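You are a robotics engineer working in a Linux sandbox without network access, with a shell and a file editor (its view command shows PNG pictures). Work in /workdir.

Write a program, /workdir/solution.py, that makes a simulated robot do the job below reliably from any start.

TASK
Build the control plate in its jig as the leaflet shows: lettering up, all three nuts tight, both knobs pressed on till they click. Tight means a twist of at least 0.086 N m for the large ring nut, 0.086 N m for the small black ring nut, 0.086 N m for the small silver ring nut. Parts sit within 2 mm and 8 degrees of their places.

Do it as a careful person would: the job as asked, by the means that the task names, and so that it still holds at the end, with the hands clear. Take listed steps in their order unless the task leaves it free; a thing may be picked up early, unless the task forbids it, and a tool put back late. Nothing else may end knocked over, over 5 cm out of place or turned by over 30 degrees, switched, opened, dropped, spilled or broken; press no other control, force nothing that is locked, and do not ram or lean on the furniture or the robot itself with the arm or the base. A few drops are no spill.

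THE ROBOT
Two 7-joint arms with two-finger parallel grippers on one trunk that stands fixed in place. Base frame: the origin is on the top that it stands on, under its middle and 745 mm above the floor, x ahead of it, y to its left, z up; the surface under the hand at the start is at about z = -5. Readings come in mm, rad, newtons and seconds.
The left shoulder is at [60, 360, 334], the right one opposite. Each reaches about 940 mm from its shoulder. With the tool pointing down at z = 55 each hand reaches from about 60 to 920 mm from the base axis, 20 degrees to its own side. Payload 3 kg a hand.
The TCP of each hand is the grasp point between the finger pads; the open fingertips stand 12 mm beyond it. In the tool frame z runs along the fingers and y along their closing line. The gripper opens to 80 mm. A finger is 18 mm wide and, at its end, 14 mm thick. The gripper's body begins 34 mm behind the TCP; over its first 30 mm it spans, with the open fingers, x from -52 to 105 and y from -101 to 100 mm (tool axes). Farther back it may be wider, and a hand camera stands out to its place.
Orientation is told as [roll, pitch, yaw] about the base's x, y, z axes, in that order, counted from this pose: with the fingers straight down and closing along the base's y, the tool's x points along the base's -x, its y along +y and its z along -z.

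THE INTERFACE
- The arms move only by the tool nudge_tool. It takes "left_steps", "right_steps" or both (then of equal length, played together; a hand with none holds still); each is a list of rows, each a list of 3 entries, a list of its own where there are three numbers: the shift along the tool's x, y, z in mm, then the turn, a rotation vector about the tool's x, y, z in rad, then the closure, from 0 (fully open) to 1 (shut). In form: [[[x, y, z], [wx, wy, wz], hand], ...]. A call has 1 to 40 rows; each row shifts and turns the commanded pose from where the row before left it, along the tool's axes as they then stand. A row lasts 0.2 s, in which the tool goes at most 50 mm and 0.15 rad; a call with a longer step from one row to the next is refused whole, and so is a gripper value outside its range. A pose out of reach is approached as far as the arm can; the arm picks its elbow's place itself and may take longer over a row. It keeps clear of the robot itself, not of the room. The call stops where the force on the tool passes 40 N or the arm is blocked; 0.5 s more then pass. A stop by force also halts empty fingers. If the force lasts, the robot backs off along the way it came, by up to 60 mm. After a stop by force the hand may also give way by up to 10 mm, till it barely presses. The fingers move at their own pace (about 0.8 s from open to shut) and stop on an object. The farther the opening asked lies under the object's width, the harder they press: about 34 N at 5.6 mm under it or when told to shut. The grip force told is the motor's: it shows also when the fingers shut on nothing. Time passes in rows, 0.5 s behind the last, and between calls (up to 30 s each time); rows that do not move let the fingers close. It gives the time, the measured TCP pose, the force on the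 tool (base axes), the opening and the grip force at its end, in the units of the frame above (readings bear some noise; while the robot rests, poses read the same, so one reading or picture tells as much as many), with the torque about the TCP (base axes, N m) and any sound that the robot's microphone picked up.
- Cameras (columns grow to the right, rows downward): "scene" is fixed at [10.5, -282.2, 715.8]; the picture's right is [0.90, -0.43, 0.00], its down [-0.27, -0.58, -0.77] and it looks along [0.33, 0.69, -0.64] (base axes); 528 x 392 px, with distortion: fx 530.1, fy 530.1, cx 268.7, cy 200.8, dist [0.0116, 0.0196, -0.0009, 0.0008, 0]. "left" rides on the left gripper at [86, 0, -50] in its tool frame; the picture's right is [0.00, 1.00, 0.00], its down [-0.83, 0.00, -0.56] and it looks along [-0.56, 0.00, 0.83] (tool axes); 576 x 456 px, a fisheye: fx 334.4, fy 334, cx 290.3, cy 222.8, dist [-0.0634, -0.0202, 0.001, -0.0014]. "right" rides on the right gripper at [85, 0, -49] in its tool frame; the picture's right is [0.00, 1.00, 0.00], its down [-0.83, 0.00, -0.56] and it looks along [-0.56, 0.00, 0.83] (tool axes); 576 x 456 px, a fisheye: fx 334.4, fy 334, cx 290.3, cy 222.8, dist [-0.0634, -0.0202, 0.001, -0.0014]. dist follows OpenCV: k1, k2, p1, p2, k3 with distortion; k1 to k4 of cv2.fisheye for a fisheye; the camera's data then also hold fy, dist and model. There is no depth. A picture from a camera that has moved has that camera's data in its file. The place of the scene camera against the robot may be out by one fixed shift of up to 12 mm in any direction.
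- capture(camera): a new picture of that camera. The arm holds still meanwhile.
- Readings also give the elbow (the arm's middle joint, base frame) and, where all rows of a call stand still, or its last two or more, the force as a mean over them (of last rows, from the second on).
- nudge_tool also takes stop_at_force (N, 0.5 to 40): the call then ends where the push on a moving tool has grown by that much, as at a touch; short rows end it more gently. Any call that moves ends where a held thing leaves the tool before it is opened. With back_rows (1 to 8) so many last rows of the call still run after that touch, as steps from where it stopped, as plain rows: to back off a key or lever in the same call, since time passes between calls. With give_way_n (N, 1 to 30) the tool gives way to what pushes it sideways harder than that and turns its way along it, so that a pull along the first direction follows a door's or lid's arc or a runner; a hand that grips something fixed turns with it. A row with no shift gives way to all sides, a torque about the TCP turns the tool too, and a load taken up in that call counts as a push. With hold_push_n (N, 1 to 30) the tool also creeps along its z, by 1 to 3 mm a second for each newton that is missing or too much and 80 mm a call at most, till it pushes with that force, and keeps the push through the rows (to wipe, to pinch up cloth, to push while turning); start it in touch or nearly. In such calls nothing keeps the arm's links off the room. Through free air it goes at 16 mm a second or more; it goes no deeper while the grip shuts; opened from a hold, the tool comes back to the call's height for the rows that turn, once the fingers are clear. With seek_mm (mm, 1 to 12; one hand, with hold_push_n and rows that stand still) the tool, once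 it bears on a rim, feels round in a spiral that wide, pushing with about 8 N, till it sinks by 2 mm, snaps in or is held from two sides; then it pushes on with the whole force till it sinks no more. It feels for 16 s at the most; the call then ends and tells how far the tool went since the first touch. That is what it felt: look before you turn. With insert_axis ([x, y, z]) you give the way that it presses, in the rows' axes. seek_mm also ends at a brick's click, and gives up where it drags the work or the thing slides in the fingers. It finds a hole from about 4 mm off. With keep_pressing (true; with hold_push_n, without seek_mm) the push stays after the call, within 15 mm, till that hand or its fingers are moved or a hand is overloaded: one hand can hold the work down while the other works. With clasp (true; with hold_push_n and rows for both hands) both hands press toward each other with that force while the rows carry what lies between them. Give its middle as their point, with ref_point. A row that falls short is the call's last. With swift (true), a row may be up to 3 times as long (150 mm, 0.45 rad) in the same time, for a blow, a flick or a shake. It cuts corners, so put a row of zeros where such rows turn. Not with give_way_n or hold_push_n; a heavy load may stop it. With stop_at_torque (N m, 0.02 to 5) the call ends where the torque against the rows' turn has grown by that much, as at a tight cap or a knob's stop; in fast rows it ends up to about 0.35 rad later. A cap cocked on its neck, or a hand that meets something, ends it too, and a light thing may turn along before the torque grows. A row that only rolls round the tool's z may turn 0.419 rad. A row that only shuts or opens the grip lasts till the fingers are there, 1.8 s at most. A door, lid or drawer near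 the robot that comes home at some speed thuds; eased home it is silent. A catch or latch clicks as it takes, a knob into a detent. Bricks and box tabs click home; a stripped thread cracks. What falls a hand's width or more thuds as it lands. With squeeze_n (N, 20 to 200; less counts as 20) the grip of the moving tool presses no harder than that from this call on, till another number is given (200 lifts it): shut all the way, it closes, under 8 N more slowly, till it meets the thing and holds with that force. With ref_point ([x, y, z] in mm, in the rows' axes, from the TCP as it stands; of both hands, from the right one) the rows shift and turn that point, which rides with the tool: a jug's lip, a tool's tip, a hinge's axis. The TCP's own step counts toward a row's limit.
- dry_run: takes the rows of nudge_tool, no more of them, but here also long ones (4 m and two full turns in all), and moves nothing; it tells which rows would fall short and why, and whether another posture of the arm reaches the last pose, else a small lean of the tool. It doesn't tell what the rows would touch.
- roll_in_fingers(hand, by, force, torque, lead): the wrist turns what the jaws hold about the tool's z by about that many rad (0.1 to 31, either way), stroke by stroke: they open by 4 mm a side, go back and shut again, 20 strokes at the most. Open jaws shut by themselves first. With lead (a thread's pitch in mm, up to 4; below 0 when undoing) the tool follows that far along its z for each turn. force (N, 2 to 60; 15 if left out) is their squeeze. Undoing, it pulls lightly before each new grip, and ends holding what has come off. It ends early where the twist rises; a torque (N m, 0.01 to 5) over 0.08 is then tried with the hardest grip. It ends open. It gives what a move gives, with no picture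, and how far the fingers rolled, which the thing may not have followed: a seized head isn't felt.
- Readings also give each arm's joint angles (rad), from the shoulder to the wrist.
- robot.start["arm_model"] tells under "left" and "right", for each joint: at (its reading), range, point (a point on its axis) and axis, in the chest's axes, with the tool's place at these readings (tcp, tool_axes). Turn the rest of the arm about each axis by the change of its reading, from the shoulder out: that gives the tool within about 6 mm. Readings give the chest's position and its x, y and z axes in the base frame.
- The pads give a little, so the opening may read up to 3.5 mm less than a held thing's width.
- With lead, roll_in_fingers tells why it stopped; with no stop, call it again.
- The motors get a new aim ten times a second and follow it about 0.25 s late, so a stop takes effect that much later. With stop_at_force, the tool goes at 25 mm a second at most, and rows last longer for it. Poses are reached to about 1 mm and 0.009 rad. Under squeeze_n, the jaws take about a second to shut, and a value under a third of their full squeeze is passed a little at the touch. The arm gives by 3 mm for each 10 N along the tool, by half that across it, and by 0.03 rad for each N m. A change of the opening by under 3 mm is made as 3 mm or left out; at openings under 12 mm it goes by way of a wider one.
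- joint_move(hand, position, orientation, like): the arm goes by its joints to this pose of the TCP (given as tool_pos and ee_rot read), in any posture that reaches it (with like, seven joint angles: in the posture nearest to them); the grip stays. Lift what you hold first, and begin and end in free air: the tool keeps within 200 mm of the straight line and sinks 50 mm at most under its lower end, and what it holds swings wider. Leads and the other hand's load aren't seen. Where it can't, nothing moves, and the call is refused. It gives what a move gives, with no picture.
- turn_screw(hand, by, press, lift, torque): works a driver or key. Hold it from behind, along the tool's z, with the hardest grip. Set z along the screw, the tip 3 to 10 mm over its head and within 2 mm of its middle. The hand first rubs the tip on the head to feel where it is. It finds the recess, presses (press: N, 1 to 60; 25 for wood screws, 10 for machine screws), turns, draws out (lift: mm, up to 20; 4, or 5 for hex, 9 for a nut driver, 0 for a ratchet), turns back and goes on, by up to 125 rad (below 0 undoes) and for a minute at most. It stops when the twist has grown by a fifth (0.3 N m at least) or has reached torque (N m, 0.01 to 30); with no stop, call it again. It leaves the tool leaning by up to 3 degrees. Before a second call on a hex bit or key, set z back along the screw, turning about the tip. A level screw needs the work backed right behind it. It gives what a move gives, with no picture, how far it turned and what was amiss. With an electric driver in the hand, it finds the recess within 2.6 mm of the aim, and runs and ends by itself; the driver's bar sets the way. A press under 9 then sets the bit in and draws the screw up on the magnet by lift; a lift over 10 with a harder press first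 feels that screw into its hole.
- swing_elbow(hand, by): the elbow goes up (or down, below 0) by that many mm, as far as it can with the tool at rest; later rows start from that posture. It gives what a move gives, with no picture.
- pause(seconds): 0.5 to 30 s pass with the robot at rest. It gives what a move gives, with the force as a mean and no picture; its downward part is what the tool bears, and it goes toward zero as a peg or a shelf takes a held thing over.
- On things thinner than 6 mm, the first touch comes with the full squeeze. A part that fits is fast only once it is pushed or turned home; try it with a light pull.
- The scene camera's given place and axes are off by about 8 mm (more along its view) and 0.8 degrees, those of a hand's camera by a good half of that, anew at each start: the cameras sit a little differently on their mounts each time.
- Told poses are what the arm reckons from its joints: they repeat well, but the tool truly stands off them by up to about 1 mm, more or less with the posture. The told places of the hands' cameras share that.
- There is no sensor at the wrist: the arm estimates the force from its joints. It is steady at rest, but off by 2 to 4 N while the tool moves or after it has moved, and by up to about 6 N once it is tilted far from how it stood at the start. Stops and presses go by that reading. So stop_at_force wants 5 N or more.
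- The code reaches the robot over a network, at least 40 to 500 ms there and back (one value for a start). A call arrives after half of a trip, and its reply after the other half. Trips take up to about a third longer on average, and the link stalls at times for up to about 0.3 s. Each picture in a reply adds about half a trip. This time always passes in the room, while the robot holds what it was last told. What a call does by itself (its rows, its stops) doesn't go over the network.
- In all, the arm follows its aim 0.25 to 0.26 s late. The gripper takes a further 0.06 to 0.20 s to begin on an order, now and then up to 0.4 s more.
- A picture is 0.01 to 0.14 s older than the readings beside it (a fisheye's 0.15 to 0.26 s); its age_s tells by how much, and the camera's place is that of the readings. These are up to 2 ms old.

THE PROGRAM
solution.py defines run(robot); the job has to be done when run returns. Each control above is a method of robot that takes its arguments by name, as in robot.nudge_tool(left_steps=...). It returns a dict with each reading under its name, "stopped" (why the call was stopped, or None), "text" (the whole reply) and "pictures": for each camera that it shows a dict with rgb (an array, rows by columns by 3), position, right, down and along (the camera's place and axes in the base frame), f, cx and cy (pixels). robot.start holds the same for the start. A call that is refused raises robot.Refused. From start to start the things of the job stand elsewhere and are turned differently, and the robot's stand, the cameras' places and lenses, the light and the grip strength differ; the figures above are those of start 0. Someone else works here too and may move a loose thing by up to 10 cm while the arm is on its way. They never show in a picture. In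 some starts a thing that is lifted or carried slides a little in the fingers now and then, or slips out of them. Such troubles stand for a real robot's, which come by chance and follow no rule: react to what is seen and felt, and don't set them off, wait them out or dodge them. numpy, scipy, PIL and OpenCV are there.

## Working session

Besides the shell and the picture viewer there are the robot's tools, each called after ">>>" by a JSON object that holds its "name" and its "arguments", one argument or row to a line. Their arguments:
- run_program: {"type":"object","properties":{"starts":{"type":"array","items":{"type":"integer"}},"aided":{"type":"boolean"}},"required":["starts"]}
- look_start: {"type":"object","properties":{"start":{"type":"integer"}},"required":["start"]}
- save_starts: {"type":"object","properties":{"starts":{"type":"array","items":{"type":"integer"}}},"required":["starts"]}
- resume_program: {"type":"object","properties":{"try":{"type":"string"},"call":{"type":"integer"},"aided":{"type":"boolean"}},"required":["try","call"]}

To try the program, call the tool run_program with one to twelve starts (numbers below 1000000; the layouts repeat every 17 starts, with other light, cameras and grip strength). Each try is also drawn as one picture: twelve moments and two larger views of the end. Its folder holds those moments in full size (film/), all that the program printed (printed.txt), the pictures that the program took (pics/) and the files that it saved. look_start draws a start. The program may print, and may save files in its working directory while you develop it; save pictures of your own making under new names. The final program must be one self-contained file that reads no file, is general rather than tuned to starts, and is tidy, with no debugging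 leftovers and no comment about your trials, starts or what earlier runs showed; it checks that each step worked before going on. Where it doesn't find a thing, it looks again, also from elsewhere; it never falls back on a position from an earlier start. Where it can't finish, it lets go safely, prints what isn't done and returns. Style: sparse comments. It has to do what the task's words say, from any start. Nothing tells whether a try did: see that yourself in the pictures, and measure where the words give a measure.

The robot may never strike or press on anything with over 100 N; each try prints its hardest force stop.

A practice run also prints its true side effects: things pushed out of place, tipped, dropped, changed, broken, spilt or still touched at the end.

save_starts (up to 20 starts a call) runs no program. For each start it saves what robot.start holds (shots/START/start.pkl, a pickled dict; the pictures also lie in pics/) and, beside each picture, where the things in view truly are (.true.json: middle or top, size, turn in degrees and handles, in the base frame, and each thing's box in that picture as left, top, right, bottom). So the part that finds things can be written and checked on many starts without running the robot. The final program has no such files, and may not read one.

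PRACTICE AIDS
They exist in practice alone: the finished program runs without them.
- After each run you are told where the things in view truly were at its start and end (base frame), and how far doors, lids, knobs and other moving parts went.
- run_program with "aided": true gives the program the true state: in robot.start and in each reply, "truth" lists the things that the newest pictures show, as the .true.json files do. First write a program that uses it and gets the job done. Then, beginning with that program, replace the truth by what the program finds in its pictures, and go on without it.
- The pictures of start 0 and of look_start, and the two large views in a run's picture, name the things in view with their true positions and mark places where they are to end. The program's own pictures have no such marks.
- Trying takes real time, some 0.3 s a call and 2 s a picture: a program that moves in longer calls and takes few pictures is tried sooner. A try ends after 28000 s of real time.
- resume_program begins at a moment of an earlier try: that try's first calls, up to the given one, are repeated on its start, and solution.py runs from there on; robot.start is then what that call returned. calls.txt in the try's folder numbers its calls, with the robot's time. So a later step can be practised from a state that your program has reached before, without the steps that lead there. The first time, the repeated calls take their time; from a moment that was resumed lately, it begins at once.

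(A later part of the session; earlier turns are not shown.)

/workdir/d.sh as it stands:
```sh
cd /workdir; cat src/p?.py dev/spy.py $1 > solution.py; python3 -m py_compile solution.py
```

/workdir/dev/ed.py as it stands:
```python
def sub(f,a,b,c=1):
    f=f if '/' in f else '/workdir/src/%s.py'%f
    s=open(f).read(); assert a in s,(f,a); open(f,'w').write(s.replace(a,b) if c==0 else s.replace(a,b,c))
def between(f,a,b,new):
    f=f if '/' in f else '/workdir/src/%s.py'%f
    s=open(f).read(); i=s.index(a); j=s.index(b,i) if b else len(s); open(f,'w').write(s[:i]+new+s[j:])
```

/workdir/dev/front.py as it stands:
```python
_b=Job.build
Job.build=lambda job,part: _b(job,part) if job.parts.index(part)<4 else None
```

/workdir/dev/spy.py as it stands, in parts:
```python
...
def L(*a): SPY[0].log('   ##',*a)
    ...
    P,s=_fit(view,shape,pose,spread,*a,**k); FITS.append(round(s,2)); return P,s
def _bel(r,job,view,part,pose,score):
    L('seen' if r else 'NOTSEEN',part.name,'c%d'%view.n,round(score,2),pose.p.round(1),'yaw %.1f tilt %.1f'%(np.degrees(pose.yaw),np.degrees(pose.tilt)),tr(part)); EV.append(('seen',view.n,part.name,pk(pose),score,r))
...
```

>>> {"name": "run_program", "arguments": {
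  "starts": [17,18,21,23,24,25,26,30],
  "aided": true
}}

```text
start 17: the program crashed; ended at 45 s after 19 calls; force stops 0; side effects: none; picture: runs/025_start17/film.png
truly, at the start (base frame, mm): toggle switch middle [275.0, 622.0, 34.0], turned -94.0 degrees; blue volume pot middle [218.0, 367.0, 30.0], turned -11.0 degrees; green tone pot middle [311.0, 605.0, 30.0], turned 22.0 degrees; brass control plate middle [372.0, 570.0, 16.0], turned -94.0 degrees; large ring nut middle [254.0, 238.0, 17.0], turned -94.0 degrees; small black ring nut middle [251.0, 186.0, 17.0], turned -94.0 degrees; black dome knob middle [337.0, 202.0, 23.0], turned -94.0 degrees; small silver ring nut middle [247.0, 134.0, 17.0], turned -94.0 degrees; cream dome knob middle [333.0, 146.0, 23.0], turned -94.0 degrees; control plate leaflet middle [582.0, 290.0, 126.0], turned -85.0 degrees; black bobbin middle [319.0, 13.0, 13.0], turned -94.0 degrees; double-coil pickup leaflet middle [522.0, -231.0, 126.0], turned -94.0 degrees; bar magnet middle [330.0, -88.0, 16.0], turned -94.0 degrees; alloy jig middle [308.0, 375.0, 17.0], turned -94.0 degrees; control plate work board middle [308.0, 375.0, 7.0], turned -94.0 degrees; cream bobbin middle [249.0, 18.0, 13.0], turned -94.0 degrees
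truly, at the end (base frame, mm): toggle switch middle [275.0, 622.0, 34.0], turned -94.0 degrees; blue volume pot middle [218.0, 367.0, 30.0], turned -11.0 degrees; green tone pot middle [311.0, 605.0, 30.0], turned 22.0 degrees; brass control plate middle [372.0, 570.0, 16.0], turned -94.0 degrees; large ring nut middle [254.0, 238.0, 17.0], turned -94.0 degrees; small black ring nut middle [251.0, 186.0, 17.0], turned -94.0 degrees; black dome knob middle [337.0, 202.0, 23.0], turned -94.0 degrees; small silver ring nut middle [247.0, 134.0, 17.0], turned -94.0 degrees; cream dome knob middle [333.0, 146.0, 23.0], turned -94.0 degrees; alloy jig middle [308.0, 375.0, 17.0], turned -94.0 degrees; control plate work board middle [308.0, 375.0, 7.0], turned -94.0 degrees; control plate leaflet middle [582.0, 290.0, 126.0], turned -85.0 degrees; cream bobbin middle [249.0, 18.0, 13.0], turned -94.0 degrees; black bobbin middle [319.0, 13.0, 13.0], turned -94.0 degrees; double-coil pickup leaflet middle [522.0, -231.0, 126.0], turned -94.0 degrees; steel keeper bar middle [273.0, -84.0, 16.0], turned -94.0 degrees
Traceback (most recent call last):
  File "solution.py", line 1539, in run
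    try: _run(SPY[0])
         ~~~~^^^^^^^^
  File "solution.py", line 1449, in run
    job.survey()
    ~~~~~~~~~~^^
  File "solution.py", line 1180, in survey
    self.search(part, wide)
    ~~~~~~~~~~~^^^^^^^^^^^^
  File "solution.py", line 1208, in search
    if self.identify(close, part, middle):
       ~~~~~~~~~~~~~^^^^^^^^^^^^^^^^^^^^^
  File "solution.py", line 1222, in identify
    return self.accept(view, part, *max(fits, key=second), 0.52)
           ~~~~~~~~~~~^^^^^^^^^^^^^^^^^^^^^^^^^^^^^^^^^^^^^^^^^^
  File "solution.py", line 1508, in g
    r=f(*a,**k); after(r,*a); return r
                 ~~~~~^^^^^^
TypeError: _bel() takes 6 positional arguments but 7 were given

start 18: the program crashed; ended at 42 s after 20 calls; force stops 0; side effects: none; picture: runs/025_start18/film.png
truly, at the start (base frame, mm): toggle switch middle [206.0, 583.0, 39.0], turned -87.0 degrees; blue volume pot middle [136.0, 514.0, 21.0], turned -28.0 degrees; green tone pot middle [351.0, 293.0, 35.0], turned 13.0 degrees; brass control plate middle [309.0, 542.0, 21.0], turned -87.0 degrees; large ring nut middle [233.0, 198.0, 23.0], turned -87.0 degrees; small black ring nut middle [236.0, 147.0, 23.0], turned -87.0 degrees; black dome knob middle [320.0, 173.0, 29.0], turned -87.0 degrees; small silver ring nut middle [239.0, 95.0, 23.0], turned -87.0 degrees; cream dome knob middle [323.0, 117.0, 29.0], turned -87.0 degrees; control plate leaflet middle [557.0, 340.0, 131.0], turned -85.0 degrees; double-coil pickup leaflet middle [556.0, -234.0, 131.0], turned -87.0 degrees; black bobbin middle [325.0, -17.0, 18.0], turned -87.0 degrees; alloy jig middle [270.0, 341.0, 22.0], turned -87.0 degrees; control plate work board middle [270.0, 341.0, 13.0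], turned -87.0 degrees; bar magnet middle [348.0, -116.0, 21.0], turned -87.0 degrees; cream bobbin middle [255.0, -21.0, 18.0], turned -87.0 degrees
truly, at the end (base frame, mm): toggle switch middle [206.0, 583.0, 39.0], turned -87.0 degrees; blue volume pot middle [136.0, 514.0, 21.0], turned -28.0 degrees; green tone pot middle [351.0, 293.0, 35.0], turned 13.0 degrees; brass control plate middle [309.0, 542.0, 21.0], turned -87.0 degrees; large ring nut middle [233.0, 198.0, 23.0], turned -87.0 degrees; small black ring nut middle [236.0, 147.0, 23.0], turned -87.0 degrees; black dome knob middle [320.0, 173.0, 29.0], turned -87.0 degrees; small silver ring nut middle [239.0, 95.0, 23.0], turned -87.0 degrees; cream dome knob middle [323.0, 117.0, 29.0], turned -87.0 degrees; alloy jig middle [270.0, 341.0, 22.0], turned -87.0 degrees; control plate work board middle [270.0, 341.0, 13.0], turned -87.0 degrees; control plate leaflet middle [557.0, 340.0, 131.0], turned -85.0 degrees; double-coil pickup leaflet middle [556.0, -234.0, 131.0], turned -87.0 degrees; cream bobbin middle [255.0, -21.0, 18.0], turned -87.0 degrees; black bobbin middle [325.0, -17.0, 18.0], turned -87.0 degrees; pickup base plate middle [303.0, -248.0, 37.0], turned -87.0 degrees
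Traceback (most recent call last):
  File "solution.py", line 1539, in run
    try: _run(SPY[0])
         ~~~~^^^^^^^^
  File "solution.py", line 1449, in run
    job.survey()
    ~~~~~~~~~~^^
  File "solution.py", line 1180, in survey
    self.search(part, wide)
    ~~~~~~~~~~~^^^^^^^^^^^^
  File "solution.py", line 1208, in search
    if self.identify(close, part, middle):
       ~~~~~~~~~~~~~^^^^^^^^^^^^^^^^^^^^^
  File "solution.py", line 1222, in identify
    return self.accept(view, part, *max(fits, key=second), 0.52)
           ~~~~~~~~~~~^^^^^^^^^^^^^^^^^^^^^^^^^^^^^^^^^^^^^^^^^^
  File "solution.py", line 1508, in g
    r=f(*a,**k); after(r,*a); return r
                 ~~~~~^^^^^^
TypeError: _bel() takes 6 positional arguments but 7 were given

start 21: the program crashed; ended at 40 s after 17 calls; force stops 0; side effects: none; picture: runs/025_start21/film.png
truly, at the start (base frame, mm): toggle switch middle [251.0, 680.0, 32.0], turned -91.0 degrees; blue volume pot middle [169.0, 679.0, 14.0], turned 94.0 degrees; green tone pot middle [151.0, 629.0, 14.0], turned -76.0 degrees; brass control plate middle [350.0, 632.0, 14.0], turned -91.0 degrees; large ring nut middle [249.0, 295.0, 15.0], turned -91.0 degrees; small black ring nut middle [248.0, 243.0, 15.0], turned -91.0 degrees; black dome knob middle [333.0, 263.0, 21.0], turned -91.0 degrees; small silver ring nut middle [247.0, 191.0, 15.0], turned -91.0 degrees; cream dome knob middle [332.0, 207.0, 21.0], turned -91.0 degrees; control plate leaflet middle [523.0, 388.0, 124.0], turned -94.0 degrees; alloy jig middle [296.0, 434.0, 15.0], turned -91.0 degrees; control plate work board middle [296.0, 434.0, 5.0], turned -91.0 degrees; double-coil pickup leaflet middle [539.0, -161.0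, 124.0], turned -91.0 degrees; black bobbin middle [324.0, 73.0, 11.0], turned -91.0 degrees; bar magnet middle [339.0, -27.0, 14.0], turned -91.0 degrees; steel keeper bar middle [282.0, -26.0, 14.0], turned -91.0 degrees
truly, at the end (base frame, mm): brass control plate middle [350.0, 632.0, 14.0], turned -91.0 degrees; large ring nut middle [249.0, 295.0, 15.0], turned -91.0 degrees; small black ring nut middle [248.0, 243.0, 15.0], turned -91.0 degrees; black dome knob middle [333.0, 263.0, 21.0], turned -91.0 degrees; small silver ring nut middle [247.0, 191.0, 15.0], turned -91.0 degrees; cream dome knob middle [332.0, 207.0, 21.0], turned -91.0 degrees; alloy jig middle [296.0, 434.0, 15.0], turned -91.0 degrees; control plate work board middle [296.0, 434.0, 5.0], turned -91.0 degrees; control plate leaflet middle [523.0, 388.0, 124.0], turned -94.0 degrees; double-coil pickup leaflet middle [539.0, -161.0, 124.0], turned -91.0 degrees; black bobbin middle [324.0, 73.0, 11.0], turned -91.0 degrees; cream bobbin middle [254.0, 75.0, 11.0], turned -91.0 degrees
Traceback (most recent call last):
  File "solution.py", line 1539, in run
    try: _run(SPY[0])
         ~~~~^^^^^^^^
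  File "solution.py", line 1449, in run
    job.survey()
    ~~~~~~~~~~^^
  File "solution.py", line 1180, in survey
    self.search(part, wide)
    ~~~~~~~~~~~^^^^^^^^^^^^
  File "solution.py", line 1208, in search
    if self.identify(close, part, middle):
       ~~~~~~~~~~~~~^^^^^^^^^^^^^^^^^^^^^
  File "solution.py", line 1222, in identify
    return self.accept(view, part, *max(fits, key=second), 0.52)
           ~~~~~~~~~~~^^^^^^^^^^^^^^^^^^^^^^^^^^^^^^^^^^^^^^^^^^
  File "solution.py", line 1508, in g
    r=f(*a,**k); after(r,*a); return r
                 ~~~~~^^^^^^
TypeError: _bel() takes 6 positional arguments but 7 were given

start 23: the program crashed; ended at 43 s after 19 calls; force stops 0; side effects: none; picture: runs/025_start23/film.png
truly, at the start (base frame, mm): toggle switch middle [242.0, 692.0, 38.0], turned -88.0 degrees; blue volume pot middle [453.0, 450.0, 6.0], turned 31.0 degrees; green tone pot middle [419.0, 697.0, 20.0], turned 76.0 degrees; brass control plate middle [344.0, 650.0, 20.0], turned -88.0 degrees; large ring nut middle [263.0, 307.0, 22.0], turned -88.0 degrees; small black ring nut middle [265.0, 255.0, 22.0], turned -88.0 degrees; black dome knob middle [349.0, 281.0, 28.0], turned -88.0 degrees; small silver ring nut middle [267.0, 203.0, 22.0], turned -88.0 degrees; cream dome knob middle [351.0, 225.0, 28.0], turned -88.0 degrees; alloy jig middle [302.0, 449.0, 21.0], turned -88.0 degrees; control plate work board middle [302.0, 449.0, 12.0], turned -88.0 degrees; double-coil pickup leaflet middle [579.0, -130.0, 130.0], turned -88.0 degrees; control plate leaflet middle [582.0, 408.0, 130.0], turned -93.0 degrees; bar magnet middle [373.0, -9.0, 20.0], turned -88.0 degrees; black bobbin middle [352.0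, 91.0, 17.0], turned -88.0 degrees; steel keeper bar middle [316.0, -11.0, 20.0], turned -88.0 degrees
truly, at the end (base frame, mm): blue volume pot middle [453.0, 450.0, 6.0], turned 31.0 degrees; green tone pot middle [419.0, 697.0, 20.0], turned 76.0 degrees; brass control plate middle [344.0, 650.0, 20.0], turned -88.0 degrees; large ring nut middle [263.0, 307.0, 22.0], turned -88.0 degrees; small black ring nut middle [265.0, 255.0, 22.0], turned -88.0 degrees; black dome knob middle [349.0, 281.0, 28.0], turned -88.0 degrees; small silver ring nut middle [267.0, 203.0, 22.0], turned -88.0 degrees; cream dome knob middle [351.0, 225.0, 28.0], turned -88.0 degrees; control plate leaflet middle [582.0, 408.0, 130.0], turned -93.0 degrees; alloy jig middle [302.0, 449.0, 21.0], turned -88.0 degrees; control plate work board middle [302.0, 449.0, 12.0], turned -88.0 degrees; black bobbin middle [352.0, 91.0, 17.0], turned -88.0 degrees; cream bobbin middle [282.0, 88.0, 17.0], turned -88.0 degrees; double-coil pickup leaflet middle [579.0, -130.0, 130.0], turned -88.0 degrees
Traceback (most recent call last):
  File "solution.py", line 1539, in run
    try: _run(SPY[0])
         ~~~~^^^^^^^^
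  File "solution.py", line 1449, in run
    job.survey()
    ~~~~~~~~~~^^
  File "solution.py", line 1180, in survey
    self.search(part, wide)
    ~~~~~~~~~~~^^^^^^^^^^^^
  File "solution.py", line 1208, in search
    if self.identify(close, part, middle):
       ~~~~~~~~~~~~~^^^^^^^^^^^^^^^^^^^^^
  File "solution.py", line 1222, in identify
    return self.accept(view, part, *max(fits, key=second), 0.52)
           ~~~~~~~~~~~^^^^^^^^^^^^^^^^^^^^^^^^^^^^^^^^^^^^^^^^^^
  File "solution.py", line 1508, in g
    r=f(*a,**k); after(r,*a); return r
                 ~~~~~^^^^^^
TypeError: _bel() takes 6 positional arguments but 7 were given

start 24: the program crashed; ended at 49 s after 21 calls; force stops 0; side effects: none; picture: runs/025_start24/film.png
truly, at the start (base frame, mm): toggle switch middle [194.0, 629.0, 33.0], turned -87.0 degrees; blue volume pot middle [125.0, 508.0, 15.0], turned 76.0 degrees; green tone pot middle [143.0, 238.0, 15.0], turned 73.0 degrees; brass control plate middle [295.0, 587.0, 15.0], turned -87.0 degrees; large ring nut middle [216.0, 245.0, 17.0], turned -87.0 degrees; small black ring nut middle [218.0, 193.0, 17.0], turned -87.0 degrees; black dome knob middle [302.0, 218.0, 23.0], turned -87.0 degrees; small silver ring nut middle [220.0, 141.0, 17.0], turned -87.0 degrees; cream dome knob middle [304.0, 162.0, 23.0], turned -87.0 degrees; alloy jig middle [254.0, 386.0, 16.0], turned -87.0 degrees; control plate work board middle [254.0, 386.0, 7.0], turned -87.0 degrees; control plate leaflet middle [498.0, 322.0, 125.0], turned -80.0 degrees; double-coil pickup leaflet middle [534.0, -192.0, 125.0], turned -87.0 degrees; bar magnet middle [327.0, -71.0, 15.0], turned -87.0 degrees; black bobbin middle [305.0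, 28.0, 12.0], turned -87.0 degrees; steel keeper bar middle [270.0, -73.0, 15.0], turned -87.0 degrees
truly, at the end (base frame, mm): green tone pot middle [143.0, 238.0, 15.0], turned 73.0 degrees; brass control plate middle [295.0, 587.0, 15.0], turned -87.0 degrees; large ring nut middle [216.0, 245.0, 17.0], turned -87.0 degrees; small black ring nut middle [218.0, 193.0, 17.0], turned -87.0 degrees; black dome knob middle [302.0, 218.0, 23.0], turned -87.0 degrees; small silver ring nut middle [220.0, 141.0, 17.0], turned -87.0 degrees; cream dome knob middle [304.0, 162.0, 23.0], turned -87.0 degrees; alloy jig middle [254.0, 386.0, 16.0], turned -87.0 degrees; control plate work board middle [254.0, 386.0, 7.0], turned -87.0 degrees; control plate leaflet middle [498.0, 322.0, 125.0], turned -80.0 degrees; double-coil pickup leaflet middle [534.0, -192.0, 125.0], turned -87.0 degrees; black bobbin middle [305.0, 28.0, 12.0], turned -87.0 degrees; cream bobbin middle [235.0, 25.0, 12.0], turned -87.0 degrees
Traceback (most recent call last):
  File "solution.py", line 1539, in run
    try: _run(SPY[0])
         ~~~~^^^^^^^^
  File "solution.py", line 1449, in run
    job.survey()
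    ~~~~~~~~~~^^
  File "solution.py", line 1180, in survey
    self.search(part, wide)
    ~~~~~~~~~~~^^^^^^^^^^^^
  File "solution.py", line 1208, in search
    if self.identify(close, part, middle):
       ~~~~~~~~~~~~~^^^^^^^^^^^^^^^^^^^^^
  File "solution.py", line 1222, in identify
    return self.accept(view, part, *max(fits, key=second), 0.52)
           ~~~~~~~~~~~^^^^^^^^^^^^^^^^^^^^^^^^^^^^^^^^^^^^^^^^^^
  File "solution.py", line 1508, in g
    r=f(*a,**k); after(r,*a); return r
                 ~~~~~^^^^^^
TypeError: _bel() takes 6 positional arguments but 7 were given

start 25: the program crashed; ended at 49 s after 21 calls; force stops 0; side effects: none; picture: runs/025_start25/film.png
truly, at the start (base frame, mm): toggle switch middle [210.0, 607.0, 35.0], turned -87.0 degrees; green tone pot middle [344.0, 382.0, 31.0], turned -2.0 degrees; brass control plate middle [312.0, 567.0, 17.0], turned -87.0 degrees; large ring nut middle [236.0, 223.0, 19.0], turned -87.0 degrees; small black ring nut middle [239.0, 171.0, 19.0], turned -87.0 degrees; black dome knob middle [322.0, 198.0, 25.0], turned -87.0 degrees; cream dome knob middle [325.0, 142.0, 25.0], turned -87.0 degrees; control plate leaflet middle [538.0, 374.0, 128.0], turned -97.0 degrees; alloy jig middle [273.0, 365.0, 19.0], turned -87.0 degrees; control plate work board middle [273.0, 365.0, 9.0], turned -87.0 degrees; double-coil pickup leaflet middle [559.0, -210.0, 128.0], turned -87.0 degrees; black bobbin middle [328.0, 8.0, 15.0], turned -87.0 degrees; bar magnet middle [350.0, -91.0, 18.0], turned -87.0 degrees; cream bobbin middle [258.0, 4.0, 15.0], turned -87.0 degrees; steel keeper bar middle [294.0, -94.0, 18.0], turned -87.0 degrees
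truly, at the end (base frame, mm): green tone pot middle [344.0, 382.0, 31.0], turned -2.0 degrees; large ring nut middle [236.0, 223.0, 19.0], turned -87.0 degrees; small black ring nut middle [239.0, 171.0, 19.0], turned -87.0 degrees; black dome knob middle [322.0, 198.0, 25.0], turned -87.0 degrees; small silver ring nut middle [242.0, 119.0, 19.0], turned -87.0 degrees; cream dome knob middle [325.0, 142.0, 25.0], turned -87.0 degrees; alloy jig middle [273.0, 365.0, 19.0], turned -87.0 degrees; control plate work board middle [273.0, 365.0, 9.0], turned -87.0 degrees; control plate leaflet middle [538.0, 374.0, 128.0], turned -97.0 degrees; black bobbin middle [328.0, 8.0, 15.0], turned -87.0 degrees; cream bobbin middle [258.0, 4.0, 15.0], turned -87.0 degrees; bar magnet middle [350.0, -91.0, 18.0], turned -87.0 degrees; steel keeper bar middle [294.0, -94.0, 18.0], turned -87.0 degrees; double-coil pickup leaflet middle [559.0, -210.0, 128.0], turned -87.0 degrees; maple spacer middle [239.0, -97.0, 18.0], turned -87.0 degrees
Traceback (most recent call last):
  File "solution.py", line 1539, in run
    try: _run(SPY[0])
         ~~~~^^^^^^^^
  File "solution.py", line 1449, in run
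    job.survey()
    ~~~~~~~~~~^^
  File "solution.py", line 1180, in survey
    self.search(part, wide)
    ~~~~~~~~~~~^^^^^^^^^^^^
  File "solution.py", line 1208, in search
    if self.identify(close, part, middle):
       ~~~~~~~~~~~~~^^^^^^^^^^^^^^^^^^^^^
  File "solution.py", line 1222, in identify
    return self.accept(view, part, *max(fits, key=second), 0.52)
           ~~~~~~~~~~~^^^^^^^^^^^^^^^^^^^^^^^^^^^^^^^^^^^^^^^^^^
  File "solution.py", line 1508, in g
    r=f(*a,**k); after(r,*a); return r
                 ~~~~~^^^^^^
TypeError: _bel() takes 6 positional arguments but 7 were given

start 26: the program crashed; ended at 40 s after 17 calls; force stops 0; side effects: none; picture: runs/025_start26/film.png
truly, at the start (base frame, mm): toggle switch middle [245.0, 511.0, 37.0], turned -91.0 degrees; blue volume pot middle [195.0, 398.0, 33.0], turned -172.0 degrees; green tone pot middle [373.0, 146.0, 33.0], turned 175.0 degrees; brass control plate middle [344.0, 462.0, 19.0], turned -91.0 degrees; large ring nut middle [242.0, 125.0, 21.0], turned -91.0 degrees; small black ring nut middle [241.0, 73.0, 21.0], turned -91.0 degrees; black dome knob middle [327.0, 94.0, 27.0], turned -91.0 degrees; small silver ring nut middle [240.0, 22.0, 21.0], turned -91.0 degrees; cream dome knob middle [326.0, 38.0, 27.0], turned -91.0 degrees; control plate leaflet middle [547.0, 164.0, 130.0], turned -105.0 degrees; alloy jig middle [290.0, 265.0, 21.0], turned -91.0 degrees; control plate work board middle [290.0, 265.0, 11.0], turned -91.0 degrees; black bobbin middle [318.0, -96.0, 17.0], turned -91.0 degrees
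truly, at the end (base frame, mm): toggle switch middle [245.0, 511.0, 37.0], turned -91.0 degrees; blue volume pot middle [195.0, 398.0, 33.0], turned -172.0 degrees; green tone pot middle [373.0, 146.0, 33.0], turned 175.0 degrees; brass control plate middle [344.0, 462.0, 19.0], turned -91.0 degrees; large ring nut middle [242.0, 125.0, 21.0], turned -91.0 degrees; small black ring nut middle [241.0, 73.0, 21.0], turned -91.0 degrees; black dome knob middle [327.0, 94.0, 27.0], turned -91.0 degrees; small silver ring nut middle [240.0, 22.0, 21.0], turned -91.0 degrees; cream dome knob middle [326.0, 38.0, 27.0], turned -91.0 degrees; alloy jig middle [290.0, 265.0, 21.0], turned -91.0 degrees; control plate work board middle [290.0, 265.0, 11.0], turned -91.0 degrees; double-coil pickup leaflet middle [532.0, -331.0, 130.0], turned -91.0 degrees; control plate leaflet middle [547.0, 164.0, 130.0], turned -105.0 degrees; pickup base plate middle [278.0, -325.0, 36.0], turned -91.0 degrees
Traceback (most recent call last):
  File "solution.py", line 1539, in run
    try: _run(SPY[0])
         ~~~~^^^^^^^^
  File "solution.py", line 1449, in run
    job.survey()
    ~~~~~~~~~~^^
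  File "solution.py", line 1180, in survey
    self.search(part, wide)
    ~~~~~~~~~~~^^^^^^^^^^^^
  File "solution.py", line 1208, in search
    if self.identify(close, part, middle):
       ~~~~~~~~~~~~~^^^^^^^^^^^^^^^^^^^^^
  File "solution.py", line 1222, in identify
    return self.accept(view, part, *max(fits, key=second), 0.52)
           ~~~~~~~~~~~^^^^^^^^^^^^^^^^^^^^^^^^^^^^^^^^^^^^^^^^^^
  File "solution.py", line 1508, in g
    r=f(*a,**k); after(r,*a); return r
                 ~~~~~^^^^^^
TypeError: _bel() takes 6 positional arguments but 7 were given

start 30: the program crashed; ended at 42 s after 18 calls; force stops 0; side effects: none; picture: runs/025_start30/film.png
truly, at the start (base frame, mm): toggle switch middle [243.0, 502.0, 33.0], turned -87.0 degrees; blue volume pot middle [246.0, 207.0, 29.0], turned 78.0 degrees; green tone pot middle [171.0, 280.0, 15.0], turned -177.0 degrees; brass control plate middle [345.0, 461.0, 15.0], turned -87.0 degrees; large ring nut middle [266.0, 118.0, 17.0], turned -87.0 degrees; small black ring nut middle [269.0, 66.0, 17.0], turned -87.0 degrees; black dome knob middle [353.0, 92.0, 23.0], turned -87.0 degrees; small silver ring nut middle [271.0, 14.0, 17.0], turned -87.0 degrees; cream dome knob middle [355.0, 36.0, 23.0], turned -87.0 degrees; control plate leaflet middle [548.0, 262.0, 126.0], turned -90.0 degrees; alloy jig middle [304.0, 260.0, 17.0], turned -87.0 degrees; control plate work board middle [304.0, 260.0, 7.0], turned -87.0 degrees; black bobbin middle [357.0, -98.0, 13.0], turned -87.0 degrees; bar magnet middle [379.0, -197.0, 16.0], turned -87.0 degrees; cream bobbin middle [287.0, -101.0, 13.0], turned -87.0 degrees; double-coil pickup leaflet middle [586.0, -317.0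, 126.0], turned -87.0 degrees
truly, at the end (base frame, mm): toggle switch middle [243.0, 502.0, 33.0], turned -87.0 degrees; blue volume pot middle [246.0, 207.0, 29.0], turned 78.0 degrees; green tone pot middle [171.0, 280.0, 15.0], turned -177.0 degrees; brass control plate middle [345.0, 461.0, 15.0], turned -87.0 degrees; large ring nut middle [266.0, 118.0, 17.0], turned -87.0 degrees; small black ring nut middle [269.0, 66.0, 17.0], turned -87.0 degrees; black dome knob middle [353.0, 92.0, 23.0], turned -87.0 degrees; small silver ring nut middle [271.0, 14.0, 17.0], turned -87.0 degrees; cream dome knob middle [355.0, 36.0, 23.0], turned -87.0 degrees; alloy jig middle [304.0, 260.0, 17.0], turned -87.0 degrees; control plate work board middle [304.0, 260.0, 7.0], turned -87.0 degrees; control plate leaflet middle [548.0, 262.0, 126.0], turned -90.0 degrees; cream bobbin middle [287.0, -101.0, 13.0], turned -87.0 degrees; black bobbin middle [357.0, -98.0, 13.0], turned -87.0 degrees; double-coil pickup leaflet middle [586.0, -317.0, 126.0], turned -87.0 degrees; maple spacer middle [267.0, -203.0, 16.0], turned -87.0 degrees
Traceback (most recent call last):
  File "solution.py", line 1539, in run
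    try: _run(SPY[0])
         ~~~~^^^^^^^^
  File "solution.py", line 1449, in run
    job.survey()
    ~~~~~~~~~~^^
  File "solution.py", line 1180, in survey
    self.search(part, wide)
    ~~~~~~~~~~~^^^^^^^^^^^^
  File "solution.py", line 1208, in search
    if self.identify(close, part, middle):
       ~~~~~~~~~~~~~^^^^^^^^^^^^^^^^^^^^^
  File "solution.py", line 1222, in identify
    return self.accept(view, part, *max(fits, key=second), 0.52)
           ~~~~~~~~~~~^^^^^^^^^^^^^^^^^^^^^^^^^^^^^^^^^^^^^^^^^^
  File "solution.py", line 1508, in g
    r=f(*a,**k); after(r,*a); return r
                 ~~~~~^^^^^^
TypeError: _bel() takes 6 positional arguments but 7 were given
```

```bash
cd /workdir && sed -i 's/def _bel(r,job,view,part,pose,score):/def _bel(r,job,view,part,pose,score,*a):/' dev/spy.py && python3 - <<'E'
exec(open('dev/ed.py').read())
sub('/workdir/dev/spy.py','''        r=f(*a,**k); after(r,*a); return r''','''        r=f(*a,**k)
        try: after(r,*a)
        except Exception as e: L('HOOK FAILED',name,repr(e))
        return r''')
E
rm -rf runs/025*/c*.pkl; sh d.sh dev/front.py; df -h /workdir | tail -1
```

```text
/dev/vda        252G  2.1G   80G   3% /
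```

>>> {"name": "run_program", "arguments": {
  "starts": [17,18,21,23,24,25,26,30],
  "aided": true
}}

```text
start 17: the program ran to its end; ended at 132 s after 72 calls; force stops 0; side effects: cp toggle is still touched; picture: runs/026_start17/film.png
truly, at the start (base frame, mm): toggle switch middle [275.0, 622.0, 34.0], turned -94.0 degrees; blue volume pot middle [218.0, 367.0, 30.0], turned -11.0 degrees; green tone pot middle [311.0, 605.0, 30.0], turned 22.0 degrees; brass control plate middle [372.0, 570.0, 16.0], turned -94.0 degrees; large ring nut middle [254.0, 238.0, 17.0], turned -94.0 degrees; small black ring nut middle [251.0, 186.0, 17.0], turned -94.0 degrees; black dome knob middle [337.0, 202.0, 23.0], turned -94.0 degrees; small silver ring nut middle [247.0, 134.0, 17.0], turned -94.0 degrees; cream dome knob middle [333.0, 146.0, 23.0], turned -94.0 degrees; control plate leaflet middle [582.0, 290.0, 126.0], turned -85.0 degrees; black bobbin middle [319.0, 13.0, 13.0], turned -94.0 degrees; double-coil pickup leaflet middle [522.0, -231.0, 126.0], turned -94.0 degrees; bar magnet middle [330.0, -88.0, 16.0], turned -94.0 degrees; alloy jig middle [308.0, 375.0, 17.0], turned -94.0 degrees; control plate work board middle [308.0, 375.0, 7.0], turned -94.0 degrees; cream bobbin middle [249.0, 18.0, 13.0], turned -94.0 degrees
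truly, at the end (base frame, mm): toggle switch middle [312.0, 426.0, 59.0], turned -107.0 degrees; blue volume pot middle [218.0, 367.0, 30.0], turned -11.0 degrees; green tone pot middle [311.0, 605.0, 30.0], turned 22.0 degrees; brass control plate middle [372.0, 570.0, 16.0], turned -94.0 degrees; large ring nut middle [254.0, 238.0, 17.0], turned -94.0 degrees; small black ring nut middle [251.0, 186.0, 17.0], turned -94.0 degrees; black dome knob middle [337.0, 202.0, 23.0], turned -94.0 degrees; small silver ring nut middle [247.0, 134.0, 17.0], turned -94.0 degrees; cream dome knob middle [333.0, 146.0, 23.0], turned -94.0 degrees; alloy jig middle [308.0, 375.0, 17.0], turned -94.0 degrees; control plate work board middle [308.0, 375.0, 7.0], turned -94.0 degrees; control plate leaflet middle [582.0, 290.0, 126.0], turned -85.0 degrees; double-coil pickup leaflet middle [522.0, -231.0, 126.0], turned -94.0 degrees; cream bobbin middle [249.0, 18.0, 13.0], turned -94.0 degrees; black bobbin middle [319.0, 13.0, 13.0], turned -94.0 degrees
[47] Trying again: the toggle switch does not sit in the fingers as it should.
[49] Trying again: a straight move is out of reach.
[51] Trying again: a straight move is out of reach.
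[53] Trying again: a straight move is out of reach.
[55] Trying again: a straight move is out of reach.
[57] Trying again: a straight move is out of reach.
[59] Trying again: a straight move is out of reach.
[61] Trying again: a straight move is out of reach.
[63] Trying again: a straight move is out of reach.
[65] Trying again: a straight move is out of reach.
[67] Trying again: a straight move is out of reach.
[69] Trying again: a straight move is out of reach.
[69] Stopped: the toggle switch could not be fitted. Not fitted: toggle switch, blue pot, green pot, plate, large nut, black nut, silver nut, black knob, cream knob.
[71] real 247 s

start 18: the program ran to its end; ended at 193 s after 66 calls; force stops 0; side effects: none; picture: runs/026_start18/film.png
truly, at the start (base frame, mm): toggle switch middle [206.0, 583.0, 39.0], turned -87.0 degrees; blue volume pot middle [136.0, 514.0, 21.0], turned -28.0 degrees; green tone pot middle [351.0, 293.0, 35.0], turned 13.0 degrees; brass control plate middle [309.0, 542.0, 21.0], turned -87.0 degrees; large ring nut middle [233.0, 198.0, 23.0], turned -87.0 degrees; small black ring nut middle [236.0, 147.0, 23.0], turned -87.0 degrees; black dome knob middle [320.0, 173.0, 29.0], turned -87.0 degrees; small silver ring nut middle [239.0, 95.0, 23.0], turned -87.0 degrees; cream dome knob middle [323.0, 117.0, 29.0], turned -87.0 degrees; control plate leaflet middle [557.0, 340.0, 131.0], turned -85.0 degrees; double-coil pickup leaflet middle [556.0, -234.0, 131.0], turned -87.0 degrees; black bobbin middle [325.0, -17.0, 18.0], turned -87.0 degrees; alloy jig middle [270.0, 341.0, 22.0], turned -87.0 degrees; control plate work board middle [270.0, 341.0, 13.0], turned -87.0 degrees; bar magnet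 middle [348.0, -116.0, 21.0], turned -87.0 degrees; cream bobbin middle [255.0, -21.0, 18.0], turned -87.0 degrees
truly, at the end (base frame, mm): toggle switch middle [206.0, 583.0, 39.0], turned -87.0 degrees; blue volume pot middle [136.0, 514.0, 21.0], turned -28.0 degrees; green tone pot middle [351.0, 293.0, 35.0], turned 13.0 degrees; brass control plate middle [309.0, 542.0, 21.0], turned -87.0 degrees; large ring nut middle [233.0, 198.0, 23.0], turned -87.0 degrees; small black ring nut middle [236.0, 147.0, 23.0], turned -87.0 degrees; black dome knob middle [320.0, 173.0, 29.0], turned -87.0 degrees; small silver ring nut middle [239.0, 95.0, 23.0], turned -87.0 degrees; cream dome knob middle [323.0, 117.0, 29.0], turned -87.0 degrees; control plate leaflet middle [557.0, 340.0, 131.0], turned -85.0 degrees; alloy jig middle [270.0, 341.0, 22.0], turned -87.0 degrees; control plate work board middle [270.0, 341.0, 13.0], turned -87.0 degrees; double-coil pickup leaflet middle [556.0, -234.0, 131.0], turned -87.0 degrees; pickup base plate middle [303.0, -248.0, 37.0], turned -87.0 degrees
[63] Stopped: the blue pot is nowhere to be seen. Not fitted: toggle switch, blue pot, green pot, plate, large nut, black nut, silver nut, black knob, cream knob.
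[66] real 382 s

start 21: the program ran to its end; ended at 203 s after 77 calls; force stops 0; side effects: none; picture: runs/026_start21/film.png
truly, at the start (base frame, mm): toggle switch middle [251.0, 680.0, 32.0], turned -91.0 degrees; blue volume pot middle [169.0, 679.0, 14.0], turned 94.0 degrees; green tone pot middle [151.0, 629.0, 14.0], turned -76.0 degrees; brass control plate middle [350.0, 632.0, 14.0], turned -91.0 degrees; large ring nut middle [249.0, 295.0, 15.0], turned -91.0 degrees; small black ring nut middle [248.0, 243.0, 15.0], turned -91.0 degrees; black dome knob middle [333.0, 263.0, 21.0], turned -91.0 degrees; small silver ring nut middle [247.0, 191.0, 15.0], turned -91.0 degrees; cream dome knob middle [332.0, 207.0, 21.0], turned -91.0 degrees; control plate leaflet middle [523.0, 388.0, 124.0], turned -94.0 degrees; alloy jig middle [296.0, 434.0, 15.0], turned -91.0 degrees; control plate work board middle [296.0, 434.0, 5.0], turned -91.0 degrees; double-coil pickup leaflet middle [539.0, -161.0, 124.0], turned -91.0 degrees; black bobbin middle [324.0, 73.0, 11.0], turned -91.0 degrees; bar magnet middle [339.0, -27.0, 14.0], turned -91.0 degrees; steel keeper bar middle [282.0, -26.0, 14.0], turned -91.0 degrees
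truly, at the end (base frame, mm): toggle switch middle [251.0, 680.0, 32.0], turned -91.0 degrees; blue volume pot middle [169.0, 679.0, 14.0], turned 94.0 degrees; green tone pot middle [151.0, 629.0, 14.0], turned -76.0 degrees; brass control plate middle [350.0, 632.0, 14.0], turned -91.0 degrees; large ring nut middle [249.0, 295.0, 15.0], turned -91.0 degrees; small black ring nut middle [248.0, 243.0, 15.0], turned -91.0 degrees; black dome knob middle [333.0, 263.0, 21.0], turned -91.0 degrees; small silver ring nut middle [247.0, 191.0, 15.0], turned -91.0 degrees; cream dome knob middle [332.0, 207.0, 21.0], turned -91.0 degrees; control plate leaflet middle [523.0, 388.0, 124.0], turned -94.0 degrees; alloy jig middle [296.0, 434.0, 15.0], turned -91.0 degrees; control plate work board middle [296.0, 434.0, 5.0], turned -91.0 degrees; double-coil pickup leaflet middle [539.0, -161.0, 124.0], turned -91.0 degrees; black bobbin middle [324.0, 73.0, 11.0], turned -91.0 degrees; cream bobbin middle [254.0, 75.0, 11.0], turned -91.0 degrees
[72] Stopped: the blue pot is nowhere to be seen. Not fitted: toggle switch, blue pot, green pot, plate, large nut, black nut, silver nut, black knob, cream knob.
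[77] real 380 s

start 23: the program ran to its end; ended at 454 s after 240 calls; force stops 0; side effects: none; picture: runs/026_start23/film.png
truly, at the start (base frame, mm): toggle switch middle [242.0, 692.0, 38.0], turned -88.0 degrees; blue volume pot middle [453.0, 450.0, 6.0], turned 31.0 degrees; green tone pot middle [419.0, 697.0, 20.0], turned 76.0 degrees; brass control plate middle [344.0, 650.0, 20.0], turned -88.0 degrees; large ring nut middle [263.0, 307.0, 22.0], turned -88.0 degrees; small black ring nut middle [265.0, 255.0, 22.0], turned -88.0 degrees; black dome knob middle [349.0, 281.0, 28.0], turned -88.0 degrees; small silver ring nut middle [267.0, 203.0, 22.0], turned -88.0 degrees; cream dome knob middle [351.0, 225.0, 28.0], turned -88.0 degrees; alloy jig middle [302.0, 449.0, 21.0], turned -88.0 degrees; control plate work board middle [302.0, 449.0, 12.0], turned -88.0 degrees; double-coil pickup leaflet middle [579.0, -130.0, 130.0], turned -88.0 degrees; control plate leaflet middle [582.0, 408.0, 130.0], turned -93.0 degrees; bar magnet middle [373.0, -9.0, 20.0], turned -88.0 degrees; black bobbin middle [352.0, 91.0, 17.0], turned -88.0 degrees; steel keeper bar middle [316.0, -11.0, 20.0], turned -88.0 degrees
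truly, at the end (base frame, mm): toggle switch middle [300.0, 501.0, 48.0], turned -87.0 degrees; blue volume pot middle [299.0, 449.0, 44.0], turned -88.0 degrees; green tone pot middle [301.0, 397.0, 44.0], turned -88.0 degrees; brass control plate middle [302.0, 449.0, 48.0], turned -88.0 degrees; large ring nut middle [263.0, 307.0, 22.0], turned -88.0 degrees; small black ring nut middle [265.0, 255.0, 22.0], turned -88.0 degrees; black dome knob middle [349.0, 281.0, 28.0], turned -88.0 degrees; small silver ring nut middle [267.0, 203.0, 22.0], turned -88.0 degrees; cream dome knob middle [351.0, 225.0, 28.0], turned -88.0 degrees; control plate leaflet middle [582.0, 408.0, 130.0], turned -93.0 degrees; alloy jig middle [302.0, 449.0, 21.0], turned -88.0 degrees; control plate work board middle [302.0, 449.0, 12.0], turned -88.0 degrees; black bobbin middle [352.0, 91.0, 17.0], turned -88.0 degrees; cream bobbin middle [282.0, 88.0, 17.0], turned -88.0 degrees; double-coil pickup leaflet middle [579.0, -130.0, 130.0], turned -88.0 degrees
[240] real 568 s

start 24: the program ran to its end; ended at 224 s after 81 calls; force stops 0; side effects: none; picture: runs/026_start24/film.png
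truly, at the start (base frame, mm): toggle switch middle [194.0, 629.0, 33.0], turned -87.0 degrees; blue volume pot middle [125.0, 508.0, 15.0], turned 76.0 degrees; green tone pot middle [143.0, 238.0, 15.0], turned 73.0 degrees; brass control plate middle [295.0, 587.0, 15.0], turned -87.0 degrees; large ring nut middle [216.0, 245.0, 17.0], turned -87.0 degrees; small black ring nut middle [218.0, 193.0, 17.0], turned -87.0 degrees; black dome knob middle [302.0, 218.0, 23.0], turned -87.0 degrees; small silver ring nut middle [220.0, 141.0, 17.0], turned -87.0 degrees; cream dome knob middle [304.0, 162.0, 23.0], turned -87.0 degrees; alloy jig middle [254.0, 386.0, 16.0], turned -87.0 degrees; control plate work board middle [254.0, 386.0, 7.0], turned -87.0 degrees; control plate leaflet middle [498.0, 322.0, 125.0], turned -80.0 degrees; double-coil pickup leaflet middle [534.0, -192.0, 125.0], turned -87.0 degrees; bar magnet middle [327.0, -71.0, 15.0], turned -87.0 degrees; black bobbin middle [305.0, 28.0, 12.0], turned -87.0 degrees; steel keeper bar middle [270.0, -73.0, 15.0], turned -87.0 degrees
truly, at the end (base frame, mm): toggle switch middle [194.0, 629.0, 33.0], turned -87.0 degrees; blue volume pot middle [125.0, 508.0, 15.0], turned 76.0 degrees; green tone pot middle [143.0, 238.0, 15.0], turned 73.0 degrees; brass control plate middle [295.0, 587.0, 15.0], turned -87.0 degrees; large ring nut middle [216.0, 245.0, 17.0], turned -87.0 degrees; small black ring nut middle [218.0, 193.0, 17.0], turned -87.0 degrees; black dome knob middle [302.0, 218.0, 23.0], turned -87.0 degrees; small silver ring nut middle [220.0, 141.0, 17.0], turned -87.0 degrees; cream dome knob middle [304.0, 162.0, 23.0], turned -87.0 degrees; control plate leaflet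 middle [498.0, 322.0, 125.0], turned -80.0 degrees; alloy jig middle [254.0, 386.0, 16.0], turned -87.0 degrees; control plate work board middle [254.0, 386.0, 7.0], turned -87.0 degrees; double-coil pickup leaflet middle [534.0, -192.0, 125.0], turned -87.0 degrees
[76] Stopped: the blue pot is nowhere to be seen. Not fitted: toggle switch, blue pot, green pot, plate, large nut, black nut, silver nut, black knob, cream knob.
[81] real 401 s

start 25: the program ran to its end; ended at 196 s after 60 calls; force stops 0; side effects: none; picture: runs/026_start25/film.png
truly, at the start (base frame, mm): toggle switch middle [210.0, 607.0, 35.0], turned -87.0 degrees; green tone pot middle [344.0, 382.0, 31.0], turned -2.0 degrees; brass control plate middle [312.0, 567.0, 17.0], turned -87.0 degrees; large ring nut middle [236.0, 223.0, 19.0], turned -87.0 degrees; small black ring nut middle [239.0, 171.0, 19.0], turned -87.0 degrees; black dome knob middle [322.0, 198.0, 25.0], turned -87.0 degrees; cream dome knob middle [325.0, 142.0, 25.0], turned -87.0 degrees; control plate leaflet middle [538.0, 374.0, 128.0], turned -97.0 degrees; alloy jig middle [273.0, 365.0, 19.0], turned -87.0 degrees; control plate work board middle [273.0, 365.0, 9.0], turned -87.0 degrees; double-coil pickup leaflet middle [559.0, -210.0, 128.0], turned -87.0 degrees; black bobbin middle [328.0, 8.0, 15.0], turned -87.0 degrees; bar magnet middle [350.0, -91.0, 18.0], turned -87.0 degrees; cream bobbin middle [258.0, 4.0, 15.0], turned -87.0 degrees; steel keeper bar middle [294.0, -94.0, 18.0], turned -87.0 degrees
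truly, at the end (base frame, mm): toggle switch middle [210.0, 607.0, 35.0], turned -87.0 degrees; blue volume pot middle [131.0, 446.0, 17.0], turned 80.0 degrees; green tone pot middle [344.0, 382.0, 31.0], turned -2.0 degrees; brass control plate middle [312.0, 567.0, 17.0], turned -87.0 degrees; large ring nut middle [236.0, 223.0, 19.0], turned -87.0 degrees; small black ring nut middle [239.0, 171.0, 19.0], turned -87.0 degrees; black dome knob middle [322.0, 198.0, 25.0], turned -87.0 degrees; small silver ring nut middle [242.0, 119.0, 19.0], turned -87.0 degrees; cream dome knob middle [325.0, 142.0, 25.0], turned -87.0 degrees; control plate leaflet middle [538.0, 374.0, 128.0], turned -97.0 degrees; alloy jig middle [273.0, 365.0, 19.0], turned -87.0 degrees; control plate work board middle [273.0, 365.0, 9.0], turned -87.0 degrees; double-coil pickup leaflet middle [559.0, -210.0, 128.0], turned -87.0 degrees
[57] Stopped: the blue pot is nowhere to be seen. Not fitted: toggle switch, blue pot, green pot, plate, large nut, black nut, silver nut, black knob, cream knob.
[60] real 390 s

start 26: the program ran to its end; ended at 282 s after 136 calls; force stops 0; side effects: none; picture: runs/026_start26/film.png
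truly, at the start (base frame, mm): toggle switch middle [245.0, 511.0, 37.0], turned -91.0 degrees; blue volume pot middle [195.0, 398.0, 33.0], turned -172.0 degrees; green tone pot middle [373.0, 146.0, 33.0], turned 175.0 degrees; brass control plate middle [344.0, 462.0, 19.0], turned -91.0 degrees; large ring nut middle [242.0, 125.0, 21.0], turned -91.0 degrees; small black ring nut middle [241.0, 73.0, 21.0], turned -91.0 degrees; black dome knob middle [327.0, 94.0, 27.0], turned -91.0 degrees; small silver ring nut middle [240.0, 22.0, 21.0], turned -91.0 degrees; cream dome knob middle [326.0, 38.0, 27.0], turned -91.0 degrees; control plate leaflet middle [547.0, 164.0, 130.0], turned -105.0 degrees; alloy jig middle [290.0, 265.0, 21.0], turned -91.0 degrees; control plate work board middle [290.0, 265.0, 11.0], turned -91.0 degrees; black bobbin middle [318.0, -96.0, 17.0], turned -91.0 degrees
truly, at the end (base frame, mm): toggle switch middle [292.0, 316.0, 47.0], turned -91.0 degrees; blue volume pot middle [287.0, 264.0, 43.0], turned -91.0 degrees; green tone pot middle [286.0, 212.0, 43.0], turned -91.0 degrees; brass control plate middle [344.0, 462.0, 19.0], turned -91.0 degrees; large ring nut middle [242.0, 125.0, 21.0], turned -91.0 degrees; small black ring nut middle [241.0, 73.0, 21.0], turned -91.0 degrees; black dome knob middle [327.0, 94.0, 27.0], turned -91.0 degrees; small silver ring nut middle [240.0, 22.0, 21.0], turned -91.0 degrees; cream dome knob middle [326.0, 38.0, 27.0], turned -91.0 degrees; alloy jig middle [290.0, 264.0, 21.0], turned -91.0 degrees; control plate work board middle [290.0, 265.0, 11.0], turned -91.0 degrees; control plate leaflet middle [547.0, 164.0, 130.0], turned -105.0 degrees; cream bobbin middle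 [248.0, -95.0, 17.0], turned -91.0 degrees; black bobbin middle [318.0, -96.0, 17.0], turned -91.0 degrees; double-coil pickup leaflet middle [532.0, -331.0, 130.0], turned -91.0 degrees; steel keeper bar middle [276.0, -195.0, 20.0], turned -91.0 degrees
[123] Trying again: a straight move is out of reach.
[124] Trying again: a straight move is out of reach.
[125] Trying again: a straight move is out of reach.
[126] Trying again: a straight move is out of reach.
[127] Trying again: a straight move is out of reach.
[128] Trying again: a straight move is out of reach.
[129] Trying again: a straight move is out of reach.
[130] Trying again: a straight move is out of reach.
[131] Trying again: a straight move is out of reach.
[132] Trying again: a straight move is out of reach.
[133] Trying again: a straight move is out of reach.
[134] Trying again: a straight move is out of reach.
[134] Stopped: the plate could not be fitted. Not fitted: plate, large nut, black nut, silver nut, black knob, cream knob.
[136] real 455 s

start 30: the program ran to its end; ended at 325 s after 134 calls; force stops 0; side effects: none; picture: runs/026_start30/film.png
truly, at the start (base frame, mm): toggle switch middle [243.0, 502.0, 33.0], turned -87.0 degrees; blue volume pot middle [246.0, 207.0, 29.0], turned 78.0 degrees; green tone pot middle [171.0, 280.0, 15.0], turned -177.0 degrees; brass control plate middle [345.0, 461.0, 15.0], turned -87.0 degrees; large ring nut middle [266.0, 118.0, 17.0], turned -87.0 degrees; small black ring nut middle [269.0, 66.0, 17.0], turned -87.0 degrees; black dome knob middle [353.0, 92.0, 23.0], turned -87.0 degrees; small silver ring nut middle [271.0, 14.0, 17.0], turned -87.0 degrees; cream dome knob middle [355.0, 36.0, 23.0], turned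 -87.0 degrees; control plate leaflet middle [548.0, 262.0, 126.0], turned -90.0 degrees; alloy jig middle [304.0, 260.0, 17.0], turned -87.0 degrees; control plate work board middle [304.0, 260.0, 7.0], turned -87.0 degrees; black bobbin middle [357.0, -98.0, 13.0], turned -87.0 degrees; bar magnet middle [379.0, -197.0, 16.0], turned -87.0 degrees; cream bobbin middle [287.0, -101.0, 13.0], turned -87.0 degrees; double-coil pickup leaflet middle [586.0, -317.0, 126.0], turned -87.0 degrees
truly, at the end (base frame, mm): toggle switch middle [302.0, 312.0, 43.0], turned -87.0 degrees; blue volume pot middle [332.0, 163.0, 29.0], turned 31.0 degrees; green tone pot middle [171.0, 280.0, 15.0], turned -177.0 degrees; brass control plate middle [345.0, 461.0, 15.0], turned -87.0 degrees; large ring nut middle [266.0, 118.0, 17.0], turned -87.0 degrees; small black ring nut middle [269.0, 66.0, 17.0], turned -87.0 degrees; black dome knob middle [353.0, 92.0, 23.0], turned -87.0 degrees; small silver ring nut middle [271.0, 14.0, 17.0], turned -87.0 degrees; cream dome knob middle [355.0, 36.0, 23.0], turned -87.0 degrees; control plate leaflet middle [548.0, 262.0, 126.0], turned -90.0 degrees; alloy jig middle [304.0, 260.0, 17.0], turned -87.0 degrees; control plate work board middle [304.0, 260.0, 7.0], turned -87.0 degrees; double-coil pickup leaflet middle [586.0, -317.0, 126.0], turned -87.0 degrees; pickup base plate middle [333.0, -330.0, 32.0], turned -87.0 degrees; humbucker work board middle [333.0, -330.0, 9.0], turned -87.0 degrees
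[73] Trying again: a straight move was stopped.
[132] Stopped: the blue pot is nowhere to be seen. Not fitted: blue pot, green pot, plate, large nut, black nut, silver nut, black knob, cream knob.
[134] real 501 s
```

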